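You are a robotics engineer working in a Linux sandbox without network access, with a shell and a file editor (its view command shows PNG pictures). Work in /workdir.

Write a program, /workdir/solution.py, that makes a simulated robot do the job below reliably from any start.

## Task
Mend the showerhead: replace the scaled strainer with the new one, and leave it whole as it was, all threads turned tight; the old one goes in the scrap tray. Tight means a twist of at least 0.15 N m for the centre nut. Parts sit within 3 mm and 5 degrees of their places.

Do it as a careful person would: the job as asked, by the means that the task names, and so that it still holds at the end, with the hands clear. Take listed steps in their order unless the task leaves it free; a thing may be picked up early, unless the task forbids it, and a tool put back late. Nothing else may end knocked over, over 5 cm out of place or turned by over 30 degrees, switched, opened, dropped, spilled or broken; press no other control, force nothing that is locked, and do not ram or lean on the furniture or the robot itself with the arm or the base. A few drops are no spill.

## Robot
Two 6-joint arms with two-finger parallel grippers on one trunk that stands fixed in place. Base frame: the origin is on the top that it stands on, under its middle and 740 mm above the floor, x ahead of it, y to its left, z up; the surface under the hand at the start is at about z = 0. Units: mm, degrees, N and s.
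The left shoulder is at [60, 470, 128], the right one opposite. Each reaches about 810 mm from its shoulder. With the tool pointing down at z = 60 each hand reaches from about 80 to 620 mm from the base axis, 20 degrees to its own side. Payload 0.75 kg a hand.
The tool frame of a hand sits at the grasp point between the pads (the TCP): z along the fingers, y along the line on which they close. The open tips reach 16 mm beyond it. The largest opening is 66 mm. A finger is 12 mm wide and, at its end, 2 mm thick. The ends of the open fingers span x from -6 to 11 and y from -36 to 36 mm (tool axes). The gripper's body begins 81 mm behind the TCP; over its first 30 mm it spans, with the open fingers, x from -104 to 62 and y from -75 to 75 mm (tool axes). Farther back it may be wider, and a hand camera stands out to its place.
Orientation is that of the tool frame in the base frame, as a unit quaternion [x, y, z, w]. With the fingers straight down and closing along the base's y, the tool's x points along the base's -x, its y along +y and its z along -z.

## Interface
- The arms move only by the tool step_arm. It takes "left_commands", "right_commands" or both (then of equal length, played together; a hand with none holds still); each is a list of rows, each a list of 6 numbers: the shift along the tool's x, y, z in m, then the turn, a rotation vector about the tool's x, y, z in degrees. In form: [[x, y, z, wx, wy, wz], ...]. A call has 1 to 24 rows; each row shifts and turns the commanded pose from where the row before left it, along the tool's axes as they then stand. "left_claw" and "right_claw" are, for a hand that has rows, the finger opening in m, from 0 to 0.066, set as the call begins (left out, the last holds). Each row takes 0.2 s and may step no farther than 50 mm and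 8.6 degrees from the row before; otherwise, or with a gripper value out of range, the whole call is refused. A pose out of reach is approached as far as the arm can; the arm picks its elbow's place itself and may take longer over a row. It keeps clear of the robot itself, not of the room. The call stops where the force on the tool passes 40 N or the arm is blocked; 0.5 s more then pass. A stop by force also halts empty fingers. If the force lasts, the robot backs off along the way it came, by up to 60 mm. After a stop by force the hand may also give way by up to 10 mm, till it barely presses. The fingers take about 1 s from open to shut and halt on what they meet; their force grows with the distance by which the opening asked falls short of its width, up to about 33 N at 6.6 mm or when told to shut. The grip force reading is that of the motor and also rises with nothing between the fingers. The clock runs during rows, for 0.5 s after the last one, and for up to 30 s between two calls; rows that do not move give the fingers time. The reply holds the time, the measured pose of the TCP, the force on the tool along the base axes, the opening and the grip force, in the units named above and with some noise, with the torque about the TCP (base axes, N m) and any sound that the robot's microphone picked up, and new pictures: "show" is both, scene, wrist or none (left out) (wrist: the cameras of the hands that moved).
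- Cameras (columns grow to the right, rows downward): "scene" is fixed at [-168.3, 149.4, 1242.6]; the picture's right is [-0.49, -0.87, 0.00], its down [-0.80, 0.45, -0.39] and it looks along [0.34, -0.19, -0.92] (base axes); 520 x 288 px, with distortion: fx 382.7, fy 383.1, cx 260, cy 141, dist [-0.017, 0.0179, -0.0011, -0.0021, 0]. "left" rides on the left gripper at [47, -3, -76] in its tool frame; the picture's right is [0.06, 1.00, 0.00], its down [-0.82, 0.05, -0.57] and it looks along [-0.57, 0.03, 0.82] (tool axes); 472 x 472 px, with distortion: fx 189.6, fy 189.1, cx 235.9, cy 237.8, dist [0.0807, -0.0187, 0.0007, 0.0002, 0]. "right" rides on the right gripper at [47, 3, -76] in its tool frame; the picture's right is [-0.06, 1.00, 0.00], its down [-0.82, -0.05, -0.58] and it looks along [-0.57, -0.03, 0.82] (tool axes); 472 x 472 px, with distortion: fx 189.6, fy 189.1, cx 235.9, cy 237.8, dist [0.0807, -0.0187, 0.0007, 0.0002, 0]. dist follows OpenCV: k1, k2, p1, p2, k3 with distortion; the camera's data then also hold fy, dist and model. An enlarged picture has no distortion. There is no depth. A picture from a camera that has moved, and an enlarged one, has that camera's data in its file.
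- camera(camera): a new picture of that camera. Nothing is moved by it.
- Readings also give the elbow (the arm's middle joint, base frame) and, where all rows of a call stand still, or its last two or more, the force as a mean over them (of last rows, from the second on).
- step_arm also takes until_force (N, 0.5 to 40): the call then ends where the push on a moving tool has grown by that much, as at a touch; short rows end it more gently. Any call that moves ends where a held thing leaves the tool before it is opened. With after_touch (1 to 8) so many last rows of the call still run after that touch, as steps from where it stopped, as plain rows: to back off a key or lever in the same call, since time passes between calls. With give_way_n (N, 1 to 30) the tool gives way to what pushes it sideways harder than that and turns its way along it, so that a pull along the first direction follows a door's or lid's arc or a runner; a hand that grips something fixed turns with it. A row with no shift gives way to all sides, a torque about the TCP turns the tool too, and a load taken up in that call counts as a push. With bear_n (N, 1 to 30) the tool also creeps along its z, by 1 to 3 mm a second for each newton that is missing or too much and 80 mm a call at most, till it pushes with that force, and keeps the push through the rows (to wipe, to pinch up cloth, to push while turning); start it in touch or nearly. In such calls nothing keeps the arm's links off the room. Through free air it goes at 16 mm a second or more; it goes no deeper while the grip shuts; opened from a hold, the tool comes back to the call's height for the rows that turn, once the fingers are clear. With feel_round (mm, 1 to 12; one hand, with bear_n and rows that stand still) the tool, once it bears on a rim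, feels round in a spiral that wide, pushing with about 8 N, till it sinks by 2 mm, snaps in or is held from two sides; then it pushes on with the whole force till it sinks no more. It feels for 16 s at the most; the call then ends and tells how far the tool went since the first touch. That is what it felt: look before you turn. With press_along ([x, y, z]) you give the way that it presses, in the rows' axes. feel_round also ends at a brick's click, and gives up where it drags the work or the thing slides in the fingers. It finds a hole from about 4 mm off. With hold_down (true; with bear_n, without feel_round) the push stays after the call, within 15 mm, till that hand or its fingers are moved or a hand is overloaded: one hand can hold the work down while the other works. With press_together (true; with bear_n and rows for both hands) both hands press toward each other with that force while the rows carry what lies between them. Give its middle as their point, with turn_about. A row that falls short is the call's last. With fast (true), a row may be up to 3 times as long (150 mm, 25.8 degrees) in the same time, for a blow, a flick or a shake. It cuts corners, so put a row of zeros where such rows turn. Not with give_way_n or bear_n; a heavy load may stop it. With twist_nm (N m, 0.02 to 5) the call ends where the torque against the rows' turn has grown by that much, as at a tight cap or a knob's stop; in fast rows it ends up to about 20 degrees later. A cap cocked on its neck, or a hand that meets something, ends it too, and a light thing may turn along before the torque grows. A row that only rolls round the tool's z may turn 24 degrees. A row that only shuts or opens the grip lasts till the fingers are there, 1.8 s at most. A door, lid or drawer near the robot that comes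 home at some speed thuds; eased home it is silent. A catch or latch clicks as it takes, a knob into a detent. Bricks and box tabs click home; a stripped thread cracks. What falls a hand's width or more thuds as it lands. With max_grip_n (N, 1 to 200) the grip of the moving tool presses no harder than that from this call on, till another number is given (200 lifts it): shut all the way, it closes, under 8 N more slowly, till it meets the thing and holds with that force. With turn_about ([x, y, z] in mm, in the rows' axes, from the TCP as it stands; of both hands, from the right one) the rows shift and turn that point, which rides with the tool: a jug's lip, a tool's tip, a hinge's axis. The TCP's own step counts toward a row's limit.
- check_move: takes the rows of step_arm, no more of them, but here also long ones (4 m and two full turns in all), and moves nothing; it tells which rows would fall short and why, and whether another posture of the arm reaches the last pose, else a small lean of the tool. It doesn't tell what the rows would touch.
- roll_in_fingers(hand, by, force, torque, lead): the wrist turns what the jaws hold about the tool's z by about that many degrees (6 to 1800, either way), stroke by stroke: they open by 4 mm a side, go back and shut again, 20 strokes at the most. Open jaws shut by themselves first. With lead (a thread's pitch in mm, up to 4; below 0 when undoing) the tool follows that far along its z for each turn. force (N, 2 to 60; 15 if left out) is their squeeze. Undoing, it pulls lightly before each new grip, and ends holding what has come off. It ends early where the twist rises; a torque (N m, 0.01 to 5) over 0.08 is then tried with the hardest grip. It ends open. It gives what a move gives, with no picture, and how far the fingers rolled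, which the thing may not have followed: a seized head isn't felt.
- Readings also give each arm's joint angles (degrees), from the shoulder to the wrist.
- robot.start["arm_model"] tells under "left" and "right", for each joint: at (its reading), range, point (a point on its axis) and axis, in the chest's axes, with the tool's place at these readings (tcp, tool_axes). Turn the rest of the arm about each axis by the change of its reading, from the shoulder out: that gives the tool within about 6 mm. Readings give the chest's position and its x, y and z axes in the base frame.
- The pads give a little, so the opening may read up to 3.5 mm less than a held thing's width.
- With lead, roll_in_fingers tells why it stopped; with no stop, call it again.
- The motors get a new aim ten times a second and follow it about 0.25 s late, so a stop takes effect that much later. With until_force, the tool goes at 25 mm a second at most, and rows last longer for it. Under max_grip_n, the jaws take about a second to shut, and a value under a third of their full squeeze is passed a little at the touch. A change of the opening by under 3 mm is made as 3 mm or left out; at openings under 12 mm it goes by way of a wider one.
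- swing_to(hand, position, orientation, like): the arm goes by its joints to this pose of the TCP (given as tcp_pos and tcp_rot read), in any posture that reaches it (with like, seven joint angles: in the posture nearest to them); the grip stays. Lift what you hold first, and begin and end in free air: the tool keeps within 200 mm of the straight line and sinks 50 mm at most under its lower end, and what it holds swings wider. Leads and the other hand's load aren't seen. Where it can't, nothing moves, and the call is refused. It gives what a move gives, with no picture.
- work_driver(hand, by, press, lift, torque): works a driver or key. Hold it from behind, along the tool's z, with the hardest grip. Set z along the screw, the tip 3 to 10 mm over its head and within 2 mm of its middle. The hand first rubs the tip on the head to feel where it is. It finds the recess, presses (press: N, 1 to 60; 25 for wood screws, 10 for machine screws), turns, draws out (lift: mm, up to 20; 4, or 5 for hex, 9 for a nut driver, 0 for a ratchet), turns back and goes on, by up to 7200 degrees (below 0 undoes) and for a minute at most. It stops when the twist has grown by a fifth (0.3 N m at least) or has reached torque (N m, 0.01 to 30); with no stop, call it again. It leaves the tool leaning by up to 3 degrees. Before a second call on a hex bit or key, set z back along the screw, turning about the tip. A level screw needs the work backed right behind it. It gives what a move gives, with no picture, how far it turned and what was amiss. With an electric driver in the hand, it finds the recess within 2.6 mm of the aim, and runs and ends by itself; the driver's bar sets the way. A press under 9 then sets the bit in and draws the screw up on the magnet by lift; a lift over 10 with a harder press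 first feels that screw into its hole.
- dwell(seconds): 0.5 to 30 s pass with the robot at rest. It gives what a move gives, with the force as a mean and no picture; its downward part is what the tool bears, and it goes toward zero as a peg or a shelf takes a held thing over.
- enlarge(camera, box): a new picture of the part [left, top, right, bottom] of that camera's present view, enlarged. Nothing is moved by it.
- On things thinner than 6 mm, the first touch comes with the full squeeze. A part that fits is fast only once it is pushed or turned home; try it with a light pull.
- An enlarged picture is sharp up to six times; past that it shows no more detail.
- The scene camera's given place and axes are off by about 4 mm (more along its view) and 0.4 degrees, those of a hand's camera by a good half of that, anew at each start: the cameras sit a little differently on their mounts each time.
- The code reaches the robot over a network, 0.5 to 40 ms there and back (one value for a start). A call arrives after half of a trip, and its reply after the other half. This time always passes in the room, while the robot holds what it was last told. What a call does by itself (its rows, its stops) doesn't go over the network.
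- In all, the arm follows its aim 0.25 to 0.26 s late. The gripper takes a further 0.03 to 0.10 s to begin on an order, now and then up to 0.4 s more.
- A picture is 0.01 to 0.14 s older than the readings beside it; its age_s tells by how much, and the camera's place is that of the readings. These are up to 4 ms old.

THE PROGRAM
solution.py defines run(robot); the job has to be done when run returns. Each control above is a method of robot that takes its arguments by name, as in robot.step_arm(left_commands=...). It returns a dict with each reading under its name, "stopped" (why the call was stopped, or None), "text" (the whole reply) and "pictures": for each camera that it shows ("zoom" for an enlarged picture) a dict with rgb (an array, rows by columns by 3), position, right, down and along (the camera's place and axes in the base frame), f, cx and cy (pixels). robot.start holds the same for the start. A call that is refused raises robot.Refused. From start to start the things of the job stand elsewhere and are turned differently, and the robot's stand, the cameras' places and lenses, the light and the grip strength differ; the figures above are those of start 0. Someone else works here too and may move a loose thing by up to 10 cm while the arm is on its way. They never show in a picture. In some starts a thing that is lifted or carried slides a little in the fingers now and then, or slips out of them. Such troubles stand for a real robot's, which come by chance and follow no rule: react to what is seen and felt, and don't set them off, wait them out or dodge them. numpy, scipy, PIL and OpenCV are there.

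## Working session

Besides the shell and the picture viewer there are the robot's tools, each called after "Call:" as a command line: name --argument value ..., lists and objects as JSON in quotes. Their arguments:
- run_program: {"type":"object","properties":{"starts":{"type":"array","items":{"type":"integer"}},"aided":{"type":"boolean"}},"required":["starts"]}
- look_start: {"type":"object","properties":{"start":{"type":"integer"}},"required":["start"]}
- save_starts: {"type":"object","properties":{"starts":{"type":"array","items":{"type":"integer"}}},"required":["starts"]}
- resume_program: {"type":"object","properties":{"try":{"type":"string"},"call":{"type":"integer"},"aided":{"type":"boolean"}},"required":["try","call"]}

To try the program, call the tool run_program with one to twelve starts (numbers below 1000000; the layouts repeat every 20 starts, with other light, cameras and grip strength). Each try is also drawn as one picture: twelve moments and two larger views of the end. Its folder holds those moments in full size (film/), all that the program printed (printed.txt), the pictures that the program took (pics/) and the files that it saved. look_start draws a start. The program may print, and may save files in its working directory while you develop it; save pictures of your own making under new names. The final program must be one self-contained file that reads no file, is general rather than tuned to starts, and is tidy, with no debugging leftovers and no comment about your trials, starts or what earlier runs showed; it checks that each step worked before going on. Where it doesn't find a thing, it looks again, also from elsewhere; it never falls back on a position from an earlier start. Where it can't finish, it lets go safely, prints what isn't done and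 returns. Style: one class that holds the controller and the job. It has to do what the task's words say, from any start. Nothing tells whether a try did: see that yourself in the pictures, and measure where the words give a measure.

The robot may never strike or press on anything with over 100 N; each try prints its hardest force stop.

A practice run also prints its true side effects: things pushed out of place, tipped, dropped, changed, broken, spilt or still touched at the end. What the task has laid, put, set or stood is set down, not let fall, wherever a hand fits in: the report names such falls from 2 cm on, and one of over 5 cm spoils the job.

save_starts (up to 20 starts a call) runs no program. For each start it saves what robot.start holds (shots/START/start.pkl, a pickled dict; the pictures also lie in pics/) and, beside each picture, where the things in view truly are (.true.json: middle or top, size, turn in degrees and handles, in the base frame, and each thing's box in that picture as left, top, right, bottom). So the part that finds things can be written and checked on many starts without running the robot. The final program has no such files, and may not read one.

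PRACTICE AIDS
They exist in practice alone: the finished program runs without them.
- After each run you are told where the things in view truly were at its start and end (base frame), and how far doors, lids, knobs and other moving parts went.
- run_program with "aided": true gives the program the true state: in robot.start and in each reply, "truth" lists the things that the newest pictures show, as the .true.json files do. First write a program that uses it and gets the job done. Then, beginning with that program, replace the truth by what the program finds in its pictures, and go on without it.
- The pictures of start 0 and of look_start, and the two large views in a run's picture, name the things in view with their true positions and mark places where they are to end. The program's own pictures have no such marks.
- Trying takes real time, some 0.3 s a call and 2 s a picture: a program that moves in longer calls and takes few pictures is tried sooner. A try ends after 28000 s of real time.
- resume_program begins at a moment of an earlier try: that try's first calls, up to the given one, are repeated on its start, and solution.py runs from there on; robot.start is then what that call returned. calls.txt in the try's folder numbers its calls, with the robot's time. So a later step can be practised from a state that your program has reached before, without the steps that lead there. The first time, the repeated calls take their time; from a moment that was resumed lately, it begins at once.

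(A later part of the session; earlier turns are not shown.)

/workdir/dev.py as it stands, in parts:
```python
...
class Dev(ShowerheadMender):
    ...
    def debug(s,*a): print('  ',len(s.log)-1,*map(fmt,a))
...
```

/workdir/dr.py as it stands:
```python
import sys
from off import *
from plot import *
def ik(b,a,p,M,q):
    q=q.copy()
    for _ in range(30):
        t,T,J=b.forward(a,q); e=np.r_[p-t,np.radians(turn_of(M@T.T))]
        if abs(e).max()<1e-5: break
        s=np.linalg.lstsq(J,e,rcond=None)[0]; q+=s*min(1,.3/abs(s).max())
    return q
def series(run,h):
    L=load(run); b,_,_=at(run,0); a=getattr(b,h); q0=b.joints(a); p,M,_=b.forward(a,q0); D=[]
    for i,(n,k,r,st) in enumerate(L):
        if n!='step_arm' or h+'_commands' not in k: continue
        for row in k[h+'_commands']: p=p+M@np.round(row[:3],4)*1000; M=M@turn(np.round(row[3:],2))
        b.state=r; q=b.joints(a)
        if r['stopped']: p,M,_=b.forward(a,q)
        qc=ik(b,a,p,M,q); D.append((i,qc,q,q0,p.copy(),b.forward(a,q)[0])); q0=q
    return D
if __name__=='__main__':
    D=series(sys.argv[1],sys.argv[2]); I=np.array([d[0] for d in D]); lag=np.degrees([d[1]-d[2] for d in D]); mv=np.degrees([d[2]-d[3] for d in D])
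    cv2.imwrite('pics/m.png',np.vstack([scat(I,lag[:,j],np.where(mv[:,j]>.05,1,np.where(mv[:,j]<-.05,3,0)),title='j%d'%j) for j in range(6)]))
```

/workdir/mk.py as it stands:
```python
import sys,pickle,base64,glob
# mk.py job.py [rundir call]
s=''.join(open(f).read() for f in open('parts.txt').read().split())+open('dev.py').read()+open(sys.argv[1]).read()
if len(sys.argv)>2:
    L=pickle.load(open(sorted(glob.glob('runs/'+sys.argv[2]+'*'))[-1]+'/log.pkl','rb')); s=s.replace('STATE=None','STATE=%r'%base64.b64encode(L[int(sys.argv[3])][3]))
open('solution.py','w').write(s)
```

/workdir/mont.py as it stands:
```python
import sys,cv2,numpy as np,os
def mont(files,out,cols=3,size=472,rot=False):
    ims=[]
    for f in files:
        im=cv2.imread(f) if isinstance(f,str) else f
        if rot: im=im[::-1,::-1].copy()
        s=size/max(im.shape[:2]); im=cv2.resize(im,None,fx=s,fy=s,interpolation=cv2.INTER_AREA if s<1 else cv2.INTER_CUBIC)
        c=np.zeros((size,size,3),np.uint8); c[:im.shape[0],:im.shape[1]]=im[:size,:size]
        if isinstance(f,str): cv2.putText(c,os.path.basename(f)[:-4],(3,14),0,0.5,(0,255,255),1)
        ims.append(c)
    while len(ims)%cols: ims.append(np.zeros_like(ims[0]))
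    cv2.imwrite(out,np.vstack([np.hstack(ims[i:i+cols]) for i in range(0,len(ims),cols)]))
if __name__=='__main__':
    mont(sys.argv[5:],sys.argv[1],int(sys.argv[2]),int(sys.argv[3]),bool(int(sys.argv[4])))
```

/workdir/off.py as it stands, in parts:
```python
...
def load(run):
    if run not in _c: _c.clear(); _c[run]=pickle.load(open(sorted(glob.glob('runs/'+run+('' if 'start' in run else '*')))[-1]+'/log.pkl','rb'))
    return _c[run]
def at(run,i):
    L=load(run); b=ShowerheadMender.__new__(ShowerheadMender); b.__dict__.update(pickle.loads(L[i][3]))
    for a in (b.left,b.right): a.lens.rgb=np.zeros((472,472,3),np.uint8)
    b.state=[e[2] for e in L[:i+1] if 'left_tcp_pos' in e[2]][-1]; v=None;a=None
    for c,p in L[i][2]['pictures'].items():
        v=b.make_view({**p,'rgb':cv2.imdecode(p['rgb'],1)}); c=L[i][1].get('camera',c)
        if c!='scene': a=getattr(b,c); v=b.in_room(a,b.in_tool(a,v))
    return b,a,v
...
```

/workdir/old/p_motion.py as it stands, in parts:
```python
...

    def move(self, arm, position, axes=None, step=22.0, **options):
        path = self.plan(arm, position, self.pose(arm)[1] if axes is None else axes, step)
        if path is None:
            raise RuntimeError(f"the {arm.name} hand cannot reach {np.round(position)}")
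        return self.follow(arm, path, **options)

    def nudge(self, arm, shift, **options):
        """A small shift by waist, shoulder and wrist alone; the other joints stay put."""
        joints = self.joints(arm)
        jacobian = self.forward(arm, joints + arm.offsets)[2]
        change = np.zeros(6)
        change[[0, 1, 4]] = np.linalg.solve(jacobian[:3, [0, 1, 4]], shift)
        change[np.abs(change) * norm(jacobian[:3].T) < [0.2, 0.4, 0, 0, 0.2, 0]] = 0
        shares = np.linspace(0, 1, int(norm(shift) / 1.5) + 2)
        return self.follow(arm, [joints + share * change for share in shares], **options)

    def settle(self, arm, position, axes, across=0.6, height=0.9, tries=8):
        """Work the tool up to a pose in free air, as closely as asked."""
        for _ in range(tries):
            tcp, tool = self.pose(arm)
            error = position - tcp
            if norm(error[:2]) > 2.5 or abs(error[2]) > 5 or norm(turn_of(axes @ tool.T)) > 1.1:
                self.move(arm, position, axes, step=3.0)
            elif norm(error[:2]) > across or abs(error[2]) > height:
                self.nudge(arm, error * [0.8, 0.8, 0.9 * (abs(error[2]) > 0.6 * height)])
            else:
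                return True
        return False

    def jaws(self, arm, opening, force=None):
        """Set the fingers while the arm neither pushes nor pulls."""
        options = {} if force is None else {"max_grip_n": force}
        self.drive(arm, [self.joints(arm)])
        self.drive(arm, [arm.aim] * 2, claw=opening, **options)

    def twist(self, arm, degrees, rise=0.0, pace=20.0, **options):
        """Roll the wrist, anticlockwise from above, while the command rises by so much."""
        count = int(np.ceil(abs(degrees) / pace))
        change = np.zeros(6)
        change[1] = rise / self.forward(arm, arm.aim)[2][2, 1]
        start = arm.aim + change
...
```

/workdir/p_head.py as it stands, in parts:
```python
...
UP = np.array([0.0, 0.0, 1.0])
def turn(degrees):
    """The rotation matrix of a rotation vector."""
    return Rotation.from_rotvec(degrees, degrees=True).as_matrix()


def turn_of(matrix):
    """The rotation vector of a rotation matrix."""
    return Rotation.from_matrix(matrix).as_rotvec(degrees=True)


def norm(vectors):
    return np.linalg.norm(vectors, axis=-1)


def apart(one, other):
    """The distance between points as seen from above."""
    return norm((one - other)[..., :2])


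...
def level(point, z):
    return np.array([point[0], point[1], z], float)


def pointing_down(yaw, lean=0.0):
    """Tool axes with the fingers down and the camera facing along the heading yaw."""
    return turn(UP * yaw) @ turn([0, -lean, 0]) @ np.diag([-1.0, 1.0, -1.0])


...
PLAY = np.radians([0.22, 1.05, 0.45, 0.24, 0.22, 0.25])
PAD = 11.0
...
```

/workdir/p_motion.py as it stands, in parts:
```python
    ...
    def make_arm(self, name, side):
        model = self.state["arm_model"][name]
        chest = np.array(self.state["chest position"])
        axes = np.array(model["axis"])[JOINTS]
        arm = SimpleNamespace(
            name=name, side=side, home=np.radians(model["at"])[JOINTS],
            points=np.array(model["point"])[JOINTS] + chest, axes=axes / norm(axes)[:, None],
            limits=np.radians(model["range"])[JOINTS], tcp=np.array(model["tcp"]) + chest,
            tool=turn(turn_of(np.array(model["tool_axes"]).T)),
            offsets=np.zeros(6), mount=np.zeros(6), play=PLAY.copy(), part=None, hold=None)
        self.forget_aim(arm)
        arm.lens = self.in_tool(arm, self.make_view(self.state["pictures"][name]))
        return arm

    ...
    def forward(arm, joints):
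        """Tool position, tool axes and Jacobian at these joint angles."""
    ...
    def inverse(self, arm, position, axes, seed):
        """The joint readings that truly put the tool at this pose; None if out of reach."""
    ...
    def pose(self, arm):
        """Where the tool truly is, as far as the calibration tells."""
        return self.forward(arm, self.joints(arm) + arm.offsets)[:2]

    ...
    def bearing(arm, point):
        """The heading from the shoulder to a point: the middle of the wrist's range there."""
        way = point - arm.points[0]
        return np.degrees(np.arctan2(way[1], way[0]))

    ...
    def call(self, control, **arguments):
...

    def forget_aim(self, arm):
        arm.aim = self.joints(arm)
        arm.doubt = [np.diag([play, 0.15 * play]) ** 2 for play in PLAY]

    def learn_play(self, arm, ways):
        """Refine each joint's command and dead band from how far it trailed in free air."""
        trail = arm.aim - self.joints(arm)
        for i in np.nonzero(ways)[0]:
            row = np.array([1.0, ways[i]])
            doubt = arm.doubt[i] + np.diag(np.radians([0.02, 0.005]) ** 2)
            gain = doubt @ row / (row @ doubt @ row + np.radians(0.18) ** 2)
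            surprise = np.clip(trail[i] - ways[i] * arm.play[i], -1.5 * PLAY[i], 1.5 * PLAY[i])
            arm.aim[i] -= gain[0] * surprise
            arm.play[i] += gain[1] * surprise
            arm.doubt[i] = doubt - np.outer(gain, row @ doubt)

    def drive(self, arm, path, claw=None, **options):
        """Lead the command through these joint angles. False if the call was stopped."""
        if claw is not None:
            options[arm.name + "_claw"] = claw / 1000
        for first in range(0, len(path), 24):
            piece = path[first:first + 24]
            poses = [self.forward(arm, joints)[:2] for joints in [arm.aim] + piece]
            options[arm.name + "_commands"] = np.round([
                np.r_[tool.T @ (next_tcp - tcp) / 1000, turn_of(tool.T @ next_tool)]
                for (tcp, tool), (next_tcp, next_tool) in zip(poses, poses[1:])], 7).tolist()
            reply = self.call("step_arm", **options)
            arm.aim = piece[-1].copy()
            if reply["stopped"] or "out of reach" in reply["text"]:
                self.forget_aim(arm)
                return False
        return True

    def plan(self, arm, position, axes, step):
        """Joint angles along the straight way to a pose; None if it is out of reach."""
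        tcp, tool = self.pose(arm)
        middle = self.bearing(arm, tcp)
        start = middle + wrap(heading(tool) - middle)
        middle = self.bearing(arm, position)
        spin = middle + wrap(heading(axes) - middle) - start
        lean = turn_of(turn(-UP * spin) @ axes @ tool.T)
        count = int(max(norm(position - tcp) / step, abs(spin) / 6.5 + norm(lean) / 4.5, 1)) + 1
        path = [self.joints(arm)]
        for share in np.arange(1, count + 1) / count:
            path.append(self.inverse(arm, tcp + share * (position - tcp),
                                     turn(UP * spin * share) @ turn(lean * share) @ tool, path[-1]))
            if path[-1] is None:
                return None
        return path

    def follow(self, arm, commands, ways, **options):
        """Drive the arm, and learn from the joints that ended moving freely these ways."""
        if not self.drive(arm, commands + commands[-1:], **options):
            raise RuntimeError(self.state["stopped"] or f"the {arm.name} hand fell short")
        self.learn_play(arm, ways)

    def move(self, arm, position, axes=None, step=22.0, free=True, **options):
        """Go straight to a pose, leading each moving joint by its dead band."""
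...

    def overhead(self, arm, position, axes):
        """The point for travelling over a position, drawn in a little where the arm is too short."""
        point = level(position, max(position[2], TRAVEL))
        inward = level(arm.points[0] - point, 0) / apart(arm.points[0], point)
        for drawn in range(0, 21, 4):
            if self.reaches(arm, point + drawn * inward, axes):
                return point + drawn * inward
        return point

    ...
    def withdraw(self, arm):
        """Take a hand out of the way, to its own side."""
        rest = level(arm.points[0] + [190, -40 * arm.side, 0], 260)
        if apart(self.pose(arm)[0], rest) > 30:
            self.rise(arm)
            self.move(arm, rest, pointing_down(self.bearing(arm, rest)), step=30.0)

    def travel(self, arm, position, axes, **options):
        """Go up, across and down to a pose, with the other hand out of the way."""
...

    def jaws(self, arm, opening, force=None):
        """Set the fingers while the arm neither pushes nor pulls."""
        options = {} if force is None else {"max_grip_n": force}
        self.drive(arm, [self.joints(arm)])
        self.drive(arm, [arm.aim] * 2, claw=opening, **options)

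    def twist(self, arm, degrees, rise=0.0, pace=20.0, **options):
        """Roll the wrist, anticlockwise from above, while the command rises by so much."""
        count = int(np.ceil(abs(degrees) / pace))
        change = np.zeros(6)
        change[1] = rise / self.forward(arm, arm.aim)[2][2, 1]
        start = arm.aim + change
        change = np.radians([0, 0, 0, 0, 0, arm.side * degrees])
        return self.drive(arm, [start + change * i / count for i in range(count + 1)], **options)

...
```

```bash
cd /workdir && grep -v '^right\|^chest' runs/016_start7/out.txt
```

```text
time: 4.5
left_tcp_pos: [570.9, 268.6, 117.9]
left_tcp_rot: [0.184, 0.983, 0.003, -0.011]
left_force: [-20.5, 8.1, -4.2]
left_ft_torque: [0.01, 0.09, 0.0]
left_finger_gap: 66.0
left_finger_force: 0.0
left_joint angles: [21.6, 45.0, 0.0, 41.2, -0.1, 95.1, 0.3]
left_elbow: [296.0, 376.9, 298.0]
swing [ 3.1  -0.57  8.1  -0.1   1.3  -0.23]
plain mean [ 1.11  1.05 23.45  0.06  2.58  0.04] sd [0.49 0.37 2.62 0.09 0.23 0.08] t 33.3
wait mean [ 1.5   1.02 27.99 -0.    3.07  0.16] sd [0.44 0.56 0.61 0.08 0.1  0.13] t 76.9
[[ 1.02  0.59 28.64  0.06  2.79  0.02]
 [ 1.36  1.11 26.71 -0.03  2.92  0.02]
 [ 2.15  0.59 27.98 -0.12  3.06 -0.09]
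 [ 1.33  1.14 28.25 -0.14  2.94 -0.09]
 [ 0.93  0.33 28.32  0.24  3.1   0.36]
 [ 1.41  0.37 28.89  0.01  3.15  0.13]
 [ 1.78  1.52 28.66  0.01  3.15  0.25]
 [ 1.81  2.06 28.73  0.03  3.26  0.25]
 [ 1.56  1.63 27.9  -0.01  3.03  0.13]
 [ 1.63  1.18 28.07 -0.01  3.03  0.13]
 [ 1.86  1.96 27.34 -0.01  3.03  0.25]
 [ 2.12  1.44 27.61 -0.01  3.03  0.25]
 [ 2.46  1.42 28.19 -0.01  3.03  0.25]
 [ 1.62  1.11 28.26  0.01  3.15  0.13]
 [ 1.93  0.46 27.93  0.15  3.24  0.25]
 [ 1.58  1.68 28.4  -0.01  3.04 -0.09]
 [ 1.58  0.51 28.87 -0.01  3.04 -0.09]
 [ 1.22  0.88 28.04  0.01  3.15  0.25]
 [ 1.51  0.45 28.71  0.01  3.15  0.25]
 [ 1.38 -0.24 27.68  0.01  3.15  0.25]
 [ 1.71  1.36 27.45  0.01  3.15  0.25]
 [ 0.93  0.38 27.82 -0.12  3.06  0.13]
 [ 0.81  1.08 27.19 -0.12  3.06  0.25]
 [ 0.46  1.23 26.96 -0.01  3.03  0.25]
 [ 1.35  1.21 27.03 -0.01  3.03  0.25]]
until mean [ 1.52  0.82 27.8   0.08  3.05  0.19] sd [0.52 0.33 0.55 0.06 0.09 0.14] t 115.2
fast mean [ 1.47  0.67 27.73  0.04  3.1   0.17] sd [0.49 0.4  0.65 0.08 0.11 0.13] t 148.8
time: 150.6
left_tcp_pos: [454.9, 307.8, 109.5]
left_tcp_rot: [0.191, 0.981, 0.005, -0.02]
left_force: [13.8, -4.3, -0.2]
left_ft_torque: [0.06, 0.24, 0.04]
left_finger_gap: 66.0
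left_finger_force: 0.1
left_joint angles: [22.4, 17.7, 0.0, 89.0, 0.0, 75.7, 0.4]
left_elbow: [197.0, 414.0, 396.0]
swing [ 0.4   0.7  16.5  -0.12  2.36 -0.34]
plain mean [ 0.33  0.99 15.57  0.15  2.1   0.03] sd [0.45 0.37 0.53 0.13 0.14 0.12] t 179.3
wait mean [ 0.73  1.02 14.65  0.07  2.    0.  ] sd [0.45 0.43 0.89 0.16 0.13 0.07] t 222.9
[[ 0.12  0.74 14.94 -0.07  2.   -0.11]
 [ 0.19  0.83 14.61  0.29  2.05  0.  ]
 [ 0.09  1.31 15.18  0.15  1.96 -0.  ]
 [ 0.15  0.86 14.85  0.02  1.87  0.  ]
 [ 0.4   0.34 15.12 -0.07  2.   -0.  ]
 [ 1.5   1.09 15.19  0.31  2.16  0.11]
 [ 1.06  1.28 14.76  0.06  2.09  0.  ]
 [ 1.24  1.1  15.93 -0.05  2.11  0.11]
 [ 1.2   1.46 15.3   0.31  2.16  0.  ]
 [ 1.2   0.6  15.07  0.18  2.07  0.  ]
 [ 1.25  0.37 14.24  0.11  2.32 -0.11]
 [ 1.34  0.78 15.01  0.06  2.09  0.  ]
 [ 0.38  0.75 14.99 -0.09  1.89  0.  ]
 [ 0.5   0.17 14.96  0.13  1.84  0.  ]
 [ 0.79  0.82 14.93 -0.07  2.   -0.  ]
 [ 0.92  1.31 13.6   0.42  2.14 -0.  ]
 [ 0.92  1.76 13.97 -0.05  2.11  0.  ]
 [ 1.09  1.59 14.04 -0.16  2.13  0.  ]
 [ 0.72  0.88 14.31  0.29  2.05  0.  ]
 [ 0.92  0.49 15.78  0.02  1.87  0.  ]
 [ 0.75  1.32 15.05 -0.09  1.89  0.11]
 [ 0.78  1.32 15.22  0.13  1.84  0.11]
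 [ 0.78  1.76 14.69  0.02  1.86  0.11]
 [-0.2   1.42 12.46 -0.12  1.78 -0.11]
 [ 0.22  1.04 11.93  0.13  1.84 -0.11]]
until mean [ 0.44  1.   12.35  0.11  1.82  0.05] sd [0.37 0.45 0.85 0.16 0.09 0.12] t 261.0
fast mean [ 0.62  1.3  11.74  0.08  1.65  0.02] sd [0.39 0.35 0.72 0.16 0.07 0.12] t 294.7
```

```bash
cd /workdir && python3 - <<'E'
from off import *
L=load('016_start7')
for i in list(range(1,36))+list(range(101,112))+list(range(148,160)):
    n,k,r,_=L[i]; print(i,n,r['left_tcp_pos'],r['left_joint angles'],r['left_force'])
print(L[3][1])
E
```

```text
1 step_arm [270.2, 104.8, 288.4] [60.1, 15.3, 0.0, 58.0, 0.0, 107.5, 60.0] [1.0, -2.5, 1.6]
2 swing_to [570.9, 268.6, 117.9] [21.6, 45.0, 0.0, 41.2, -0.1, 95.1, 0.3] [-20.5, 8.1, -4.2]
3 step_arm [573.5, 270.0, 101.9] [21.3, 47.1, 0.0, 40.6, 0.0, 95.0, -0.2] [22.2, -8.4, 3.3]
4 step_arm [572.7, 269.8, 100.2] [21.3, 47.3, 0.0, 40.4, 0.0, 95.2, -0.1] [24.0, -9.1, 2.3]
5 step_arm [574.1, 269.8, 105.8] [21.3, 47.3, 0.0, 39.4, 0.0, 95.8, -0.1] [19.2, -6.7, 4.4]
6 step_arm [574.1, 269.4, 100.9] [21.3, 47.3, 0.0, 40.2, 0.1, 95.0, -0.2] [19.0, -7.8, 2.4]
7 step_arm [573.6, 269.6, 101.2] [21.3, 47.5, 0.0, 39.8, -0.1, 95.6, -0.1] [22.6, -8.4, 2.9]
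8 step_arm [573.5, 269.9, 100.9] [21.3, 47.5, 0.0, 39.9, 0.0, 95.6, -0.3] [23.0, -8.3, 3.4]
9 step_arm [572.6, 269.8, 97.7] [21.3, 47.1, 0.0, 41.2, 0.1, 94.5, -0.2] [25.7, -10.0, 3.8]
10 step_arm [573.9, 268.8, 105.3] [21.4, 47.0, 0.0, 39.9, 0.1, 95.3, -0.1] [18.8, -6.9, 4.3]
11 step_arm [574.0, 269.1, 104.1] [21.3, 47.1, 0.0, 40.0, 0.1, 95.2, -0.2] [19.4, -7.3, 3.1]
12 step_arm [573.7, 269.3, 102.4] [21.3, 47.1, 0.0, 40.2, 0.0, 95.1, -0.1] [22.0, -8.4, 3.6]
13 step_arm [573.3, 269.5, 102.7] [21.3, 47.1, 0.0, 40.2, 0.2, 95.3, -0.5] [13.3, -4.9, 1.3]
14 step_arm [574.0, 269.4, 103.6] [21.3, 47.2, 0.0, 40.0, 0.1, 95.2, -0.4] [20.3, -7.1, 3.4]
15 step_arm [574.2, 269.2, 104.8] [21.3, 47.1, 0.0, 39.9, 0.2, 95.3, -0.2] [5.3, -2.0, -1.5]
16 step_arm [573.8, 269.2, 103.6] [21.3, 47.2, 0.0, 40.0, 0.1, 95.3, -0.1] [21.8, -7.8, 3.5]
17 step_arm [574.0, 268.7, 107.4] [21.4, 47.2, 0.0, 39.2, 0.1, 95.9, -0.1] [16.6, -6.6, 3.9]
18 step_arm [573.1, 269.5, 99.2] [21.3, 47.3, 0.0, 40.7, 0.1, 94.9, -0.1] [20.5, -7.6, 1.3]
19 step_arm [573.8, 269.0, 100.4] [21.3, 47.3, 0.0, 40.4, 0.1, 94.9, -0.1] [21.6, -8.6, 3.6]
20 step_arm [574.0, 269.6, 104.0] [21.3, 47.4, 0.0, 39.6, 0.0, 95.6, -0.3] [19.6, -7.6, 3.5]
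21 step_arm [574.2, 269.2, 100.1] [21.3, 47.7, 0.0, 39.7, 0.0, 95.4, -0.2] [22.9, -9.0, 3.6]
22 step_arm [572.9, 269.7, 97.9] [21.3, 47.5, 0.0, 40.5, 0.2, 95.0, -0.3] [25.1, -10.0, 2.9]
23 step_arm [574.1, 268.8, 104.6] [21.3, 47.4, 0.0, 39.4, 0.2, 95.7, -0.2] [19.9, -7.5, 3.5]
24 step_arm [574.3, 268.7, 104.7] [21.4, 47.4, 0.0, 39.3, 0.0, 95.7, -0.1] [19.0, -6.2, 3.6]
25 step_arm [574.1, 268.8, 103.3] [21.4, 47.4, 0.0, 39.5, -0.1, 95.5, 0.0] [20.4, -7.2, 4.4]
26 step_arm [573.4, 268.8, 100.5] [21.4, 47.8, 0.0, 39.4, 0.1, 95.8, -0.3] [21.8, -8.9, 3.9]
27 step_arm [574.1, 268.2, 97.1] [21.4, 47.9, 0.0, 39.9, 0.1, 95.1, -0.2] [24.9, -10.1, 2.9]
28 step_arm [574.0, 268.7, 96.6] [21.4, 47.8, 0.0, 40.1, 0.0, 95.0, -0.2] [25.1, -9.1, 3.5]
29 step_arm [573.9, 269.3, 98.5] [21.3, 47.8, 0.0, 39.9, -0.1, 95.3, -0.1] [23.7, -9.2, 2.8]
30 step_arm [573.0, 269.1, 97.2] [21.4, 47.6, 0.0, 40.3, -0.1, 95.1, 0.0] [25.9, -8.7, 3.7]
31 step_arm [574.0, 269.3, 96.9] [21.4, 47.8, 0.0, 40.0, -0.1, 95.1, 0.0] [24.9, -9.1, 1.9]
32 step_arm [574.1, 268.4, 96.8] [21.3, 48.3, 0.0, 39.2, 0.3, 95.7, -0.5] [25.7, -9.5, 2.7]
33 step_arm [573.7, 268.6, 96.2] [21.4, 48.0, 0.0, 40.0, 0.0, 95.1, -0.3] [25.6, -9.2, 3.1]
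34 step_arm [573.8, 269.8, 96.4] [21.3, 48.0, 0.0, 39.9, 0.0, 95.3, -0.4] [25.3, -9.1, 3.1]
35 step_arm [574.0, 270.3, 96.3] [21.3, 48.0, 0.0, 39.9, 0.0, 95.3, -0.5] [25.3, -9.6, 3.1]
101 step_arm [576.3, 267.8, 94.9] [21.4, 49.2, 0.0, 38.0, 0.0, 96.1, -0.3] [25.9, -9.4, 3.1]
102 step_arm [576.8, 268.2, 95.5] [21.3, 49.3, 0.0, 37.6, 0.1, 96.3, -0.4] [24.7, -9.7, 1.8]
103 swing_to [454.9, 307.8, 109.5] [22.4, 17.7, 0.0, 89.0, 0.0, 75.7, 0.4] [13.8, -4.3, -0.2]
104 step_arm [455.1, 308.0, 109.7] [22.1, 17.7, 0.0, 89.1, 0.3, 75.6, -0.4] [12.6, -4.8, 0.2]
105 step_arm [455.2, 307.9, 109.8] [22.1, 17.7, 0.0, 89.0, 0.3, 75.6, -0.3] [11.1, -3.1, -1.1]
106 step_arm [455.4, 308.3, 109.9] [22.1, 17.7, 0.0, 89.0, 0.3, 75.6, -0.3] [11.2, -5.3, 0.3]
107 step_arm [455.4, 308.2, 110.0] [22.1, 17.7, 0.0, 89.0, 0.3, 75.6, -0.4] [8.8, -4.1, -1.9]
108 step_arm [455.3, 308.2, 109.5] [22.1, 17.6, 0.0, 89.2, 0.3, 75.3, -0.5] [11.6, -4.3, -1.2]
109 step_arm [455.2, 308.3, 110.5] [22.2, 17.6, 0.0, 89.1, 0.1, 75.6, -0.3] [12.5, -4.9, 1.5]
110 step_arm [456.1, 307.8, 111.2] [22.2, 17.6, 0.0, 88.9, 0.1, 75.6, -0.4] [9.3, -3.2, -1.4]
111 step_arm [455.4, 308.0, 110.5] [22.2, 17.6, 0.0, 89.1, 0.1, 75.5, -0.3] [13.1, -4.7, 0.8]
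148 step_arm [455.6, 307.4, 108.9] [22.3, 17.6, 0.0, 89.4, 0.0, 75.0, -0.2] [13.0, -3.3, 0.2]
149 step_arm [456.1, 308.1, 109.6] [22.3, 17.6, 0.0, 89.3, -0.1, 75.1, -0.2] [12.1, -4.9, 0.8]
150 step_arm [456.1, 308.1, 109.4] [22.2, 17.6, 0.0, 89.3, 0.1, 75.0, -0.4] [12.3, -3.7, 1.7]
151 step_arm [456.3, 308.5, 109.9] [22.2, 17.6, 0.0, 89.2, 0.0, 75.1, -0.4] [12.4, -4.5, 1.7]
152 step_arm [457.1, 307.8, 112.1] [22.3, 17.6, 0.0, 88.7, -0.1, 75.5, 0.0] [9.4, -5.0, 1.4]
153 step_arm [456.6, 307.6, 112.6] [22.2, 17.6, 0.0, 88.6, 0.1, 75.8, -0.2] [10.8, -4.5, 1.8]
154 step_arm [457.2, 308.0, 112.9] [22.0, 17.6, 0.0, 88.6, 0.4, 75.7, -0.5] [10.5, -3.8, 1.3]
155 step_arm [457.3, 308.3, 112.5] [22.1, 17.6, 0.0, 88.7, 0.2, 75.6, -0.5] [10.3, -2.9, 2.4]
156 step_arm [456.5, 308.1, 111.8] [22.2, 17.6, 0.0, 88.8, 0.0, 75.7, -0.3] [10.6, -4.3, 1.9]
157 step_arm [456.6, 307.7, 112.7] [22.3, 17.6, 0.0, 88.7, -0.1, 75.8, -0.2] [11.4, -2.9, 1.7]
158 step_arm [456.7, 307.5, 113.0] [22.1, 17.6, 0.0, 88.6, 0.4, 75.8, -0.5] [10.0, -3.9, 1.5]
159 step_arm [456.3, 307.2, 111.4] [22.2, 17.6, 0.0, 88.9, 0.3, 75.5, -0.4] [11.7, -4.1, 1.0]
{'left_commands': [[-0.006, 0.004, 0.0, 1.0, 0.0, 1.0], [0.005900000000000001, -0.0040999999999999995, 0.0001, -1.0, -0.0, -1.0], [0, 0, 0, 0, 0, 0]]}
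```

```bash
cd /workdir
cat > dr7.py <<'E'
from dr import *
for run in ('015_start1','015_start0','015_start4','015_start7'):
  for h in ('left','right'):
    L=load(run); D=[d for d in series(run,h) if (run!='015_start7' or d[0]<180) and L[d[0]][2][h+'_finger_gap']>41]
    lag=np.degrees([d[1]-d[2] for d in D]); mv=np.degrees([d[2]-d[3] for d in D]); out=[]
    b,_,_=at(run,0); a=getattr(b,h)
    # direction of last moving row
    W=[]
    for d in D:
        R=np.array(L[d[0]][1][h+'_commands']); R=R[abs(R).max(1)>1e-4][-1:] if (abs(R).max(1)>1e-4).any() else R[-1:]
        t,T,J=b.forward(a,d[2]); W.append(np.degrees(np.linalg.solve(J,np.r_[T@R[0,:3]*1000,T@np.radians(R[0,3:])]))*(len(L[d[0]][1][h+'_commands'])>3))
    W=np.array(W)
    for j in range(6):
        m=(abs(W[:,j])>.3)&(abs(W[:,j])<4)&(mv[:,j]*np.sign(W[:,j])>.8); A=np.c_[np.ones(m.sum()),np.sign(W[m,j])]; c=np.linalg.lstsq(A,lag[m,j],rcond=None)[0]; out.append('%5.2f %4.2f ±%.2f (%2d)'%(*c,(lag[m,j]-A@c).std(),m.sum()))
    print(run,h[0],' | '.join(out))
E
python3 dr7.py
```

```text
015_start1 l  0.01 0.07 ±0.16 (24) | -0.06 0.71 ±0.52 (35) | -0.08 0.26 ±0.30 (46) |  0.10 0.25 ±0.25 (14) |  0.04 0.30 ±0.20 (44) |  0.07 0.27 ±0.28 (32)
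015_start1 r  0.05 0.01 ±0.20 (29) |  0.25 0.75 ±0.43 (26) | -0.46 0.67 ±0.23 (33) |  0.04 0.14 ±0.36 (10) |  0.08 0.32 ±0.15 (34) |  0.10 -0.04 ±0.35 (29)
015_start0 l -0.09 0.13 ±0.16 (21) |  0.23 0.65 ±0.46 (27) | -0.30 0.30 ±0.27 (25) |  0.25 0.41 ±0.38 (10) |  0.10 0.32 ±0.20 (27) | -0.09 0.20 ±0.33 (25)
015_start0 r -0.06 0.12 ±0.18 (24) | -0.10 0.77 ±0.34 (27) | -0.01 0.34 ±0.29 (31) |  0.24 0.22 ±0.22 (16) | -0.06 0.22 ±0.32 (34) | -0.10 0.21 ±0.25 (30)
015_start4 l -0.02 0.04 ±0.15 (22) | -0.03 0.59 ±0.45 (23) | -0.39 0.67 ±0.31 (23) |  0.09 0.27 ±0.35 (14) | -0.08 0.40 ±0.35 (28) |  0.01 0.27 ±0.26 (27)
015_start4 r -0.06 0.03 ±0.13 (25) | -0.21 0.58 ±0.55 (29) |  0.02 0.20 ±0.36 (34) |  0.04 0.06 ±0.28 (13) | -0.06 0.31 ±0.31 (34) | -0.12 0.16 ±0.20 (26)
015_start7 l -0.01 0.03 ±0.16 ( 6) | -0.54 0.78 ±0.60 (23) |  0.29 0.15 ±0.55 (28) |  0.07 0.11 ±0.19 ( 5) | -0.23 0.15 ±0.37 (22) |  0.11 0.32 ±0.30 ( 6)
015_start7 r  0.01 0.07 ±0.12 (10) | -0.17 0.75 ±0.39 ( 8) | -0.19 0.52 ±0.15 ( 8) |  0.01 0.05 ±0.23 ( 7) | -0.10 0.30 ±0.21 (10) | -0.00 0.02 ±0.07 ( 7)
```

```bash
cd /workdir && mkdir -p v015 && cp p_*.py v015/ && python3 - <<'E'
s=open('p_motion.py').read()
a=s.index("    def forget_aim"); b=s.index("    def plan(")
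s=s[:a]+'''    def forget_aim(self, arm):
        arm.aim, arm.practice = self.joints(arm), 0

    def drive(self, arm, path, claw=None, **options):
        """Lead the command through these joint angles. False if the call was stopped."""
        if claw is not None:
            options[arm.name + "_claw"] = claw / 1000
        for first in range(0, len(path), 24):
            rows = options[arm.name + "_commands"] = []
            tcp, tool, _ = self.forward(arm, arm.aim)
            for joints in path[first:first + 24]:
                position, axes, jacobian = self.forward(arm, joints)
                # The robot takes rows to 0.1 mm and 0.01 degrees; the rest is carried over.
                shift, spin = np.round(tool.T @ (position - tcp), 1), np.round(turn_of(tool.T @ axes), 2)
                tcp, tool = tcp + tool @ shift, tool @ turn(spin)
                rows.append(np.r_[shift / 1000, spin].tolist())
            reply = self.call("step_arm", **options)
            rest = np.r_[tcp - position, np.radians(turn_of(tool @ axes.T))]
            arm.aim = joints + np.linalg.lstsq(jacobian, rest, rcond=None)[0]
            if reply["stopped"] or "out of reach" in reply["text"]:
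                self.forget_aim(arm)
                return False
        return True

    def follow(self, arm, commands, **options):
        """Drive the arm and let it come to rest; a stop is a mishap."""
        if not self.drive(arm, commands + commands[-1:], **options):
            raise RuntimeError(self.state["stopped"] or f"the {arm.name} hand fell short")

    def glide(self, arm, path, **options):
        """Take the joints through these angles, leading each moving joint by its dead band."""
        lead, commands = np.zeros(6), []
        for before, after in zip(path, path[1:]):
            former, lead = lead, np.clip(lead + np.degrees(after - before) / 0.04, -1, 1)
            if not commands or np.sum(lead * former < 0) > 2:
                commands.append(before + 0.7 * lead * PLAY)
            commands.append(after + lead * PLAY)
        self.follow(arm, commands, **options)

'''+s[b:]
a=s.index("    def follow(self, arm, commands, ways"); b=s.index("    def overhead(")
s=s[:a]+'''    def move(self, arm, position, axes=None, step=22.0, **options):
        """Go straight to a pose."""
        tcp, tool = self.pose(arm)
        path = self.plan(arm, position, tool if axes is None else axes, step)
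        if path is None:
            raise RuntimeError(f"the {arm.name} hand cannot reach {np.round(position)}")
        if apart(position, tcp) > 30:
            arm.practice = min(arm.practice, 1)
        self.glide(arm, path, **options)

    def slope(self, arm, joints):
        """The joint changes that lower the pads by 1 mm with every joint on the move, so that none sticks."""
        _, tool, jacobian = self.forward(arm, joints + arm.offsets)
        levers = jacobian[:3] + np.cross(jacobian[3:].T, tool[:, 2] * PAD).T
        change = np.array([140 / norm(levers[:, 0]), 0.55, 1.1, 0, 0, 0.6])
        change[3:5] = np.linalg.solve(levers[:2, 3:5], -levers[:2] @ change)
        return change / -(levers[2] @ change)

    def sink(self, arm, depth):
        """Lower the pads by a few mm in one step, or raise them."""
        joints = self.joints(arm)
        change = depth * self.slope(arm, joints)
        self.follow(arm, [joints + change + np.sign(change) * PLAY])

    def settle(self, arm, place, axes, offset, across, height=1.2):
        """In free air, bring a point of the tool down on a place, over and over till it is as near as asked."""
        target = self.inverse(arm, place - axes @ offset, axes, self.joints(arm))
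        if target is None:
            raise RuntimeError(f"the {arm.name} hand cannot reach {np.round(place)}")
        slope = self.slope(arm, target)
        for done in range(14):
            self.glide(arm, [self.joints(arm)] + [target - above * slope for above in (10, 10, 5, 0)])
            tcp, tool = self.pose(arm)
            error = place - tcp - tool @ offset
            self.debug("settle", done, error, turn_of(axes @ tool.T))
            if done > 1 and norm(error) > 4:
                break
            arm.practice = min(arm.practice + 1, 4)
            arm.aim -= (target - self.joints(arm)) / arm.practice
            slack = max(1.0, done / 8)
            if norm(error[:2]) < across * slack and abs(error[2]) < height * slack:
                return
        raise RuntimeError(f"the {arm.name} hand does not get to {np.round(place)}")

'''+s[b:]
a=s.index("    def jaws("); b=s.index("    def twist(")
s=s[:a]+'''    def relax(self, arm):
        """Make the arm neither push nor pull."""
        self.drive(arm, [self.joints(arm)])

    def jaws(self, arm, opening, **options):
        self.drive(arm, [arm.aim] * 2, claw=opening, **options)

'''+s[b:]
open('p_motion.py','w').write(s)

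s=open('p_head.py').read()
s=s.replace("play=PLAY.copy(), ","")
open('p_head.py','w').write(s)
s=open('p_motion.py').read()
s=s.replace("play=PLAY.copy(), ","")
open('p_motion.py','w').write(s)
E
grep -n "play\|nudge\|free=\|jaws" p_head.py p_motion.py p_find.py p_hand.py p_job.py
cat > j7.py <<'E'
def job(b):
    a=b.left; h='left'
    b.withdraw(b.right); b.debug=lambda *a:None
    for r,z in ((552,122),(500,122),(400,122),(280,60),(540,60)):
        pos=level(a.points[0]+turn(UP*-8)@[r,0,0],z)
        for sw in (-135,0):
            M=pointing_down(b.bearing(a,pos)+sw); off=np.array([0,0,11.]); place=pos+M@off
            b.travel(a,pos+20*UP,M); E=[]; S=[]; U=[]
            for i in range(14):
                b.settle(a,place,M,off,99,99); p,T=b.pose(a); E.append(p+T@off-place)
                if i>=6 and i%2: b.sink(a,6); p2,T=b.pose(a); S.append(p2+T@off-place-E[-1])
                elif i>=6: b.relax(a); b.sink(a,-5); p2,T=b.pose(a); U.append(p2+T@off-place-E[-1])
            E=np.array(E); print(r,z,sw,'first',E[0],E[1],'rms',np.sqrt((E[2:]**2).mean(0)),'sink',np.mean(S,0),np.std(S,0),'up',np.mean(U,0),np.std(U,0))
E
python3 mk.py j7.py
```

```text
p_motion.py:219:    def jaws(self, arm, opening, **options):
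p_hand.py:58:        self.jaws(arm, 0, force or part.force)
p_hand.py:69:        self.jaws(arm, part.opening)
p_hand.py:118:        self.move(arm, self.pose(arm)[0] + 12 * UP, step=4.0, free=False)
p_hand.py:125:            self.move(arm, place + max(3.0, height - 14) * UP - axes @ arm.hold.offset, axes, step=3.0, free=False)
p_hand.py:131:                self.nudge(arm, -UP * min(height + 1.5, 8.0), free=False)
p_hand.py:170:        self.move(arm, level(self.head, STUD_TOP + 8) - axes @ arm.hold.offset, axes, step=2.5, free=False)
p_hand.py:187:                self.nudge(arm, mouth - 4.5 * UP - self.held_at(arm), free=False)
p_hand.py:195:            self.nudge(arm, UP * (STUD_TOP + 3 - self.held_at(arm)[2]), free=False)
p_hand.py:205:                    self.jaws(arm, 55)
p_hand.py:208:                self.jaws(arm, part.opening)
p_hand.py:211:                    self.move(arm, self.pose(arm)[0] + UP * (part.seat - self.held_at(arm)[2]), step=3.0, free=False)
p_job.py:34:                self.nudge(arm, 3.5 * UP, free=False)
p_job.py:44:        self.nudge(arm, -1.0 * UP, free=False)
```

Call:
run_program --starts '[7,1]' --aided true

```text
start 7: the program ran to its end; ended at 8 s after 2 calls; force stops 0; side effects: none; picture: runs/017_start7/film.png
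truly, at the start (base frame, mm): new strainer middle [344.0, 105.0, 18.0], turned -176.0 degrees; spray plate middle [365.0, 10.0, 97.0], turned -90.0 degrees; centre nut middle [365.0, 10.0, 112.0], turned -90.0 degrees; scrap tray top [445.0, -190.0, 15.0], turned -90.0 degrees; scrap tray middle [445.0, -190.0, 24.0], turned -90.0 degrees; showerhead middle [365.0, 10.0, 63.0], turned -90.0 degrees; showerhead work board middle [375.0, 10.0, 6.0], turned -90.0 degrees; showerhead leaflet middle [641.0, -10.0, 133.0], turned -89.0 degrees
truly, at the end (base frame, mm): new strainer middle [344.0, 105.0, 18.0], turned -176.0 degrees; spray plate middle [365.0, 10.0, 97.0], turned -90.0 degrees; centre nut middle [365.0, 10.0, 112.0], turned -90.0 degrees; scrap tray top [445.0, -190.0, 15.0], turned -90.0 degrees; scrap tray middle [445.0, -190.0, 24.0], turned -90.0 degrees; folded teal t-shirt middle [987.0, 488.0, 31.0], turned -179.0 degrees; showerhead leaflet middle [641.0, -10.0, 133.0], turned -89.0 degrees; folded teal t-shirt middle [991.0, 485.0, 10.0], turned 179.0 degrees
AttributeError: Can't get local object 'job.<locals>.<lambda>'

start 1: the program ran to its end; ended at 9 s after 2 calls; force stops 0; side effects: none; picture: runs/017_start1/film.png
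truly, at the start (base frame, mm): new strainer middle [344.0, 207.0, 18.0], turned -54.0 degrees; spray plate middle [315.0, 10.0, 97.0], turned -90.0 degrees; centre nut middle [315.0, 10.0, 112.0], turned -90.0 degrees; scrap tray top [395.0, -190.0, 15.0], turned -90.0 degrees; showerhead middle [315.0, 10.0, 63.0], turned -90.0 degrees; scrap tray middle [395.0, -190.0, 24.0], turned -90.0 degrees; showerhead work board middle [325.0, 10.0, 6.0], turned -90.0 degrees; showerhead leaflet middle [599.0, -3.0, 133.0], turned -89.0 degrees
truly, at the end (base frame, mm): new strainer middle [344.0, 207.0, 18.0], turned -54.0 degrees; spray plate middle [315.0, 10.0, 97.0], turned -90.0 degrees; centre nut middle [315.0, 10.0, 112.0], turned -90.0 degrees; scrap tray top [395.0, -190.0, 15.0], turned -90.0 degrees; folded teal t-shirt middle [937.0, 488.0, 31.0], turned -179.0 degrees; scrap tray middle [395.0, -190.0, 24.0], turned -90.0 degrees; folded teal t-shirt middle [941.0, 485.0, 10.0], turned 179.0 degrees; showerhead leaflet middle [599.0, -3.0, 133.0], turned -89.0 degrees
AttributeError: Can't get local object 'job.<locals>.<lambda>'
```

```bash
cd /workdir && cat runs/017_start*/out.txt
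```

```text
Traceback (most recent call last):
  File "solution.py", line 1169, in run
    try: job(b)
         ~~~^^^
  File "solution.py", line 1180, in job
    b.travel(a,pos+20*UP,M); E=[]; S=[]; U=[]
    ~~~~~~~~^^^^^^^^^^^^^^^
  File "solution.py", line 332, in travel
    self.move(arm, self.overhead(arm, position, axes), axes, **options)
    ~~~~~~~~~^^^^^^^^^^^^^^^^^^^^^^^^^^^^^^^^^^^^^^^^^^^^^^^^^^^^^^^^^^
  File "solution.py", line 267, in move
    self.glide(arm, path, **options)
    ~~~~~~~~~~^^^^^^^^^^^^^^^^^^^^^^
  File "solution.py", line 240, in glide
    self.follow(arm, commands, **options)
    ~~~~~~~~~~~^^^^^^^^^^^^^^^^^^^^^^^^^^
  File "solution.py", line 229, in follow
    if not self.drive(arm, commands + commands[-1:], **options):
           ~~~~~~~~~~^^^^^^^^^^^^^^^^^^^^^^^^^^^^^^^^^^^^^^^^^^
  File "solution.py", line 219, in drive
    reply = self.call("step_arm", **options)
  File "solution.py", line 1145, in call
    r=super().call(n,**k); s.note(n,k,r)
                           ~~~~~~^^^^^^^
  File "solution.py", line 1142, in note
    s.log.append((n,k,r,pickle.dumps({k:v for k,v in s.__dict__.items() if k not in('log','robot','state')})))
                        ~~~~~~~~~~~~^^^^^^^^^^^^^^^^^^^^^^^^^^^^^^^^^^^^^^^^^^^^^^^^^^^^^^^^^^^^^^^^^^^^^^^^
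AttributeError: Can't get local object 'job.<locals>.<lambda>'
Traceback (most recent call last):
  File "solution.py", line 1169, in run
    try: job(b)
         ~~~^^^
  File "solution.py", line 1180, in job
    b.travel(a,pos+20*UP,M); E=[]; S=[]; U=[]
    ~~~~~~~~^^^^^^^^^^^^^^^
  File "solution.py", line 332, in travel
    self.move(arm, self.overhead(arm, position, axes), axes, **options)
    ~~~~~~~~~^^^^^^^^^^^^^^^^^^^^^^^^^^^^^^^^^^^^^^^^^^^^^^^^^^^^^^^^^^
  File "solution.py", line 267, in move
    self.glide(arm, path, **options)
    ~~~~~~~~~~^^^^^^^^^^^^^^^^^^^^^^
  File "solution.py", line 240, in glide
    self.follow(arm, commands, **options)
    ~~~~~~~~~~~^^^^^^^^^^^^^^^^^^^^^^^^^^
  File "solution.py", line 229, in follow
    if not self.drive(arm, commands + commands[-1:], **options):
           ~~~~~~~~~~^^^^^^^^^^^^^^^^^^^^^^^^^^^^^^^^^^^^^^^^^^
  File "solution.py", line 219, in drive
    reply = self.call("step_arm", **options)
  File "solution.py", line 1145, in call
    r=super().call(n,**k); s.note(n,k,r)
                           ~~~~~~^^^^^^^
  File "solution.py", line 1142, in note
    s.log.append((n,k,r,pickle.dumps({k:v for k,v in s.__dict__.items() if k not in('log','robot','state')})))
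                        ~~~~~~~~~~~~^^^^^^^^^^^^^^^^^^^^^^^^^^^^^^^^^^^^^^^^^^^^^^^^^^^^^^^^^^^^^^^^^^^^^^^^
AttributeError: Can't get local object 'job.<locals>.<lambda>'
```

```bash
cd /workdir && sed -i 's/b.debug=lambda/Dev.debug=lambda/' j7.py && python3 mk.py j7.py
```

```text
(no output)
```

Call:
run_program --starts '[7,1]' --aided true

```text
start 7: the program ran to its end; ended at 470 s after 291 calls; force stops 0; side effects: none; picture: runs/018_start7/film.png
truly, at the start (base frame, mm): new strainer middle [344.0, 105.0, 18.0], turned -176.0 degrees; spray plate middle [365.0, 10.0, 97.0], turned -90.0 degrees; centre nut middle [365.0, 10.0, 112.0], turned -90.0 degrees; scrap tray top [445.0, -190.0, 15.0], turned -90.0 degrees; scrap tray middle [445.0, -190.0, 24.0], turned -90.0 degrees; showerhead middle [365.0, 10.0, 63.0], turned -90.0 degrees; showerhead work board middle [375.0, 10.0, 6.0], turned -90.0 degrees; showerhead leaflet middle [641.0, -10.0, 133.0], turned -89.0 degrees
truly, at the end (base frame, mm): new strainer middle [344.0, 105.0, 18.0], turned -176.0 degrees; spray plate middle [365.0, 10.0, 97.0], turned -90.0 degrees; centre nut middle [365.0, 10.0, 112.0], turned -90.0 degrees; scrap tray top [445.0, -190.0, 15.0], turned -90.0 degrees; scrap tray middle [445.0, -190.0, 24.0], turned -90.0 degrees; folded teal t-shirt middle [987.0, 488.0, 31.0], turned -179.0 degrees; showerhead leaflet middle [641.0, -10.0, 133.0], turned -89.0 degrees; folded teal t-shirt middle [991.0, 485.0, 10.0], turned 179.0 degrees; showerhead work board middle [375.0, 10.0, 6.0], turned -90.0 degrees; showerhead middle [365.0, 10.0, 63.0], turned -90.0 degrees
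540 60 0 first [-1.03  0.26 -2.53] [ 0.22  0.1  -0.16] rms [0.53 0.42 0.84] sink [ 0.13 -0.25 -5.4 ] [0.27 0.59 1.84] up [0.46 1.47 7.17] [0.99 0.93 2.63]

start 1: the program ran to its end; ended at 466 s after 291 calls; force stops 0; side effects: none; picture: runs/018_start1/film.png
truly, at the start (base frame, mm): new strainer middle [344.0, 207.0, 18.0], turned -54.0 degrees; spray plate middle [315.0, 10.0, 97.0], turned -90.0 degrees; centre nut middle [315.0, 10.0, 112.0], turned -90.0 degrees; scrap tray top [395.0, -190.0, 15.0], turned -90.0 degrees; showerhead middle [315.0, 10.0, 63.0], turned -90.0 degrees; scrap tray middle [395.0, -190.0, 24.0], turned -90.0 degrees; showerhead work board middle [325.0, 10.0, 6.0], turned -90.0 degrees; showerhead leaflet middle [599.0, -3.0, 133.0], turned -89.0 degrees
truly, at the end (base frame, mm): new strainer middle [344.0, 207.0, 18.0], turned -54.0 degrees; spray plate middle [315.0, 10.0, 97.0], turned -90.0 degrees; centre nut middle [315.0, 10.0, 112.0], turned -90.0 degrees; scrap tray top [395.0, -190.0, 15.0], turned -90.0 degrees; folded teal t-shirt middle [937.0, 488.0, 31.0], turned -179.0 degrees; folded teal t-shirt middle [941.0, 485.0, 10.0], turned 179.0 degrees; scrap tray middle [395.0, -190.0, 24.0], turned -90.0 degrees; showerhead leaflet middle [599.0, -3.0, 133.0], turned -89.0 degrees
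540 60 0 first [-0.12  0.   -0.47] [-1.28 -0.98 -1.1 ] rms [0.55 0.58 0.84] sink [-0.24  0.55 -6.74] [0.42 0.42 0.95] up [0.92 0.54 4.76] [0.98 0.29 2.22]
```

```bash
cd /workdir && cat runs/018_start*/out.txt
```

```text
552 122 -135 first [ -1.77  -1.86 -12.22] [0.75 0.15 2.21] rms [0.79 0.59 2.24] sink [ 0.22  0.06 -2.85] [0.43 0.53 0.19] up [0.45 0.04 9.64] [0.67 0.93 3.  ]
552 122 0 first [-0.38 -0.71 -2.2 ] [ 0.36 -0.13  2.6 ] rms [0.59 0.56 2.  ] sink [-0.24 -0.11 -5.96] [0.45 0.31 2.11] up [-0.05  0.7   6.75] [0.96 0.62 2.74]
500 122 -135 first [-1.   -0.32  1.11] [-0.6   0.55 -1.22] rms [0.55 0.58 1.42] sink [-0.03 -0.01 -5.17] [0.25 0.25 0.45] up [ 1.03 -0.12  5.87] [0.49 0.1  0.73]
500 122 0 first [-0.51 -0.06  1.14] [-0.35  0.29 -0.74] rms [0.39 0.51 1.14] sink [ 0.24  0.38 -5.22] [0.25 0.41 0.54] up [0.63 0.41 4.05] [0.71 0.28 1.65]
400 122 -135 first [-0.3  -0.12  1.02] [ 0.26 -0.85 -0.09] rms [0.49 0.42 0.36] sink [ 0.05  0.02 -5.73] [0.19 0.3  0.11] up [ 1.02 -0.13  5.57] [0.75 0.93 0.73]
400 122 0 first [ 0.14 -0.1  -0.07] [0.89 0.17 0.2 ] rms [0.52 0.38 0.69] sink [ 0.06  0.07 -5.89] [0.44 0.11 0.28] up [1.09 0.23 6.27] [0.8  0.39 1.05]
280 60 -135 first [ 0.66 -0.27  0.18] [ 0.17  0.08 -0.3 ] rms [0.5  0.6  0.58] sink [-0.14  0.28 -6.02] [0.28 0.49 0.34] up [ 1.35 -0.35  7.68] [0.3  0.46 0.41]
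280 60 0 first [-0.23  0.02  1.28] [-0.08 -0.19 -0.55] rms [0.69 0.34 0.58] sink [-0.37  0.52 -6.38] [0.14 0.41 0.31] up [ 1.06 -0.12  7.64] [0.38 0.76 0.35]
540 60 -135 first [ 1.07  0.02 -2.09] [-0.77  0.3  -5.69] rms [0.73 0.55 1.27] sink [ 0.34  0.06 -4.86] [0.22 0.68 0.17] up [1.14 0.2  5.73] [1.6  0.43 2.91]
540 60 0 first [-0.12  0.   -0.47] [-1.28 -0.98 -1.1 ] rms [0.55 0.58 0.84] sink [-0.24  0.55 -6.74] [0.42 0.42 0.95] up [0.92 0.54 4.76] [0.98 0.29 2.22]
552 122 -135 first [ -2.23  -1.24 -15.31] [0.49 0.07 2.49] rms [0.66 0.77 2.66] sink [-0.07 -0.45 -5.35] [0.2  0.55 1.69] up [0.02 0.91 6.71] [0.59 0.48 2.13]
552 122 0 first [-1.71 -0.83 -2.33] [0.86 0.21 0.7 ] rms [0.48 0.69 2.22] sink [ 0.12 -0.27 -4.49] [0.38 0.57 0.98] up [0.65 1.41 8.65] [0.75 1.17 2.11]
500 122 -135 first [0.02 0.43 2.47] [ 0.4  -0.67 -0.43] rms [0.55 0.64 0.81] sink [-0.04 -0.17 -6.23] [0.37 0.23 0.47] up [0.37 1.34 5.56] [0.27 0.34 0.58]
500 122 0 first [-0.27  0.57 -1.27] [0.06 0.4  0.28] rms [0.54 0.67 1.15] sink [-0.02  0.1  -6.  ] [0.4  0.75 0.43] up [0.54 1.27 6.26] [0.87 0.48 0.87]
400 122 -135 first [0.18 0.56 1.94] [-0.14 -0.73 -0.42] rms [0.76 0.74 0.46] sink [-0.26 -0.24 -5.66] [0.36 0.09 0.4 ] up [0.45 0.9  7.26] [0.47 0.43 0.89]
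400 122 0 first [ 1.27 -0.39 -0.69] [0.53 1.07 1.16] rms [0.5  0.52 0.79] sink [-0.49 -0.01 -5.95] [0.11 0.44 0.65] up [0.65 0.02 5.86] [0.17 0.54 0.69]
280 60 -135 first [-0.27 -0.09 -0.19] [ 0.52 -0.52  0.24] rms [0.55 0.62 0.55] sink [-0.1  -0.2  -5.92] [0.35 0.16 0.59] up [ 1.56 -0.46  8.55] [0.71 0.3  0.14]
280 60 0 first [ 0.36 -0.18 -0.13] [-0.17 -0.46 -0.57] rms [0.39 0.44 0.5 ] sink [ 0.23 -0.12 -6.02] [0.11 0.2  0.37] up [ 1.55 -0.45  8.72] [0.57 0.33 0.37]
540 60 -135 first [-0.39  0.45 -1.19] [-0.59 -0.08 -1.87] rms [0.78 0.52 1.39] sink [ 0.08 -0.03 -5.35] [0.52 0.39 0.91] up [0.14 1.3  6.51] [0.52 0.81 1.44]
540 60 0 first [-1.03  0.26 -2.53] [ 0.22  0.1  -0.16] rms [0.53 0.42 0.84] sink [ 0.13 -0.25 -5.4 ] [0.27 0.59 1.84] up [0.46 1.47 7.17] [0.99 0.93 2.63]
```

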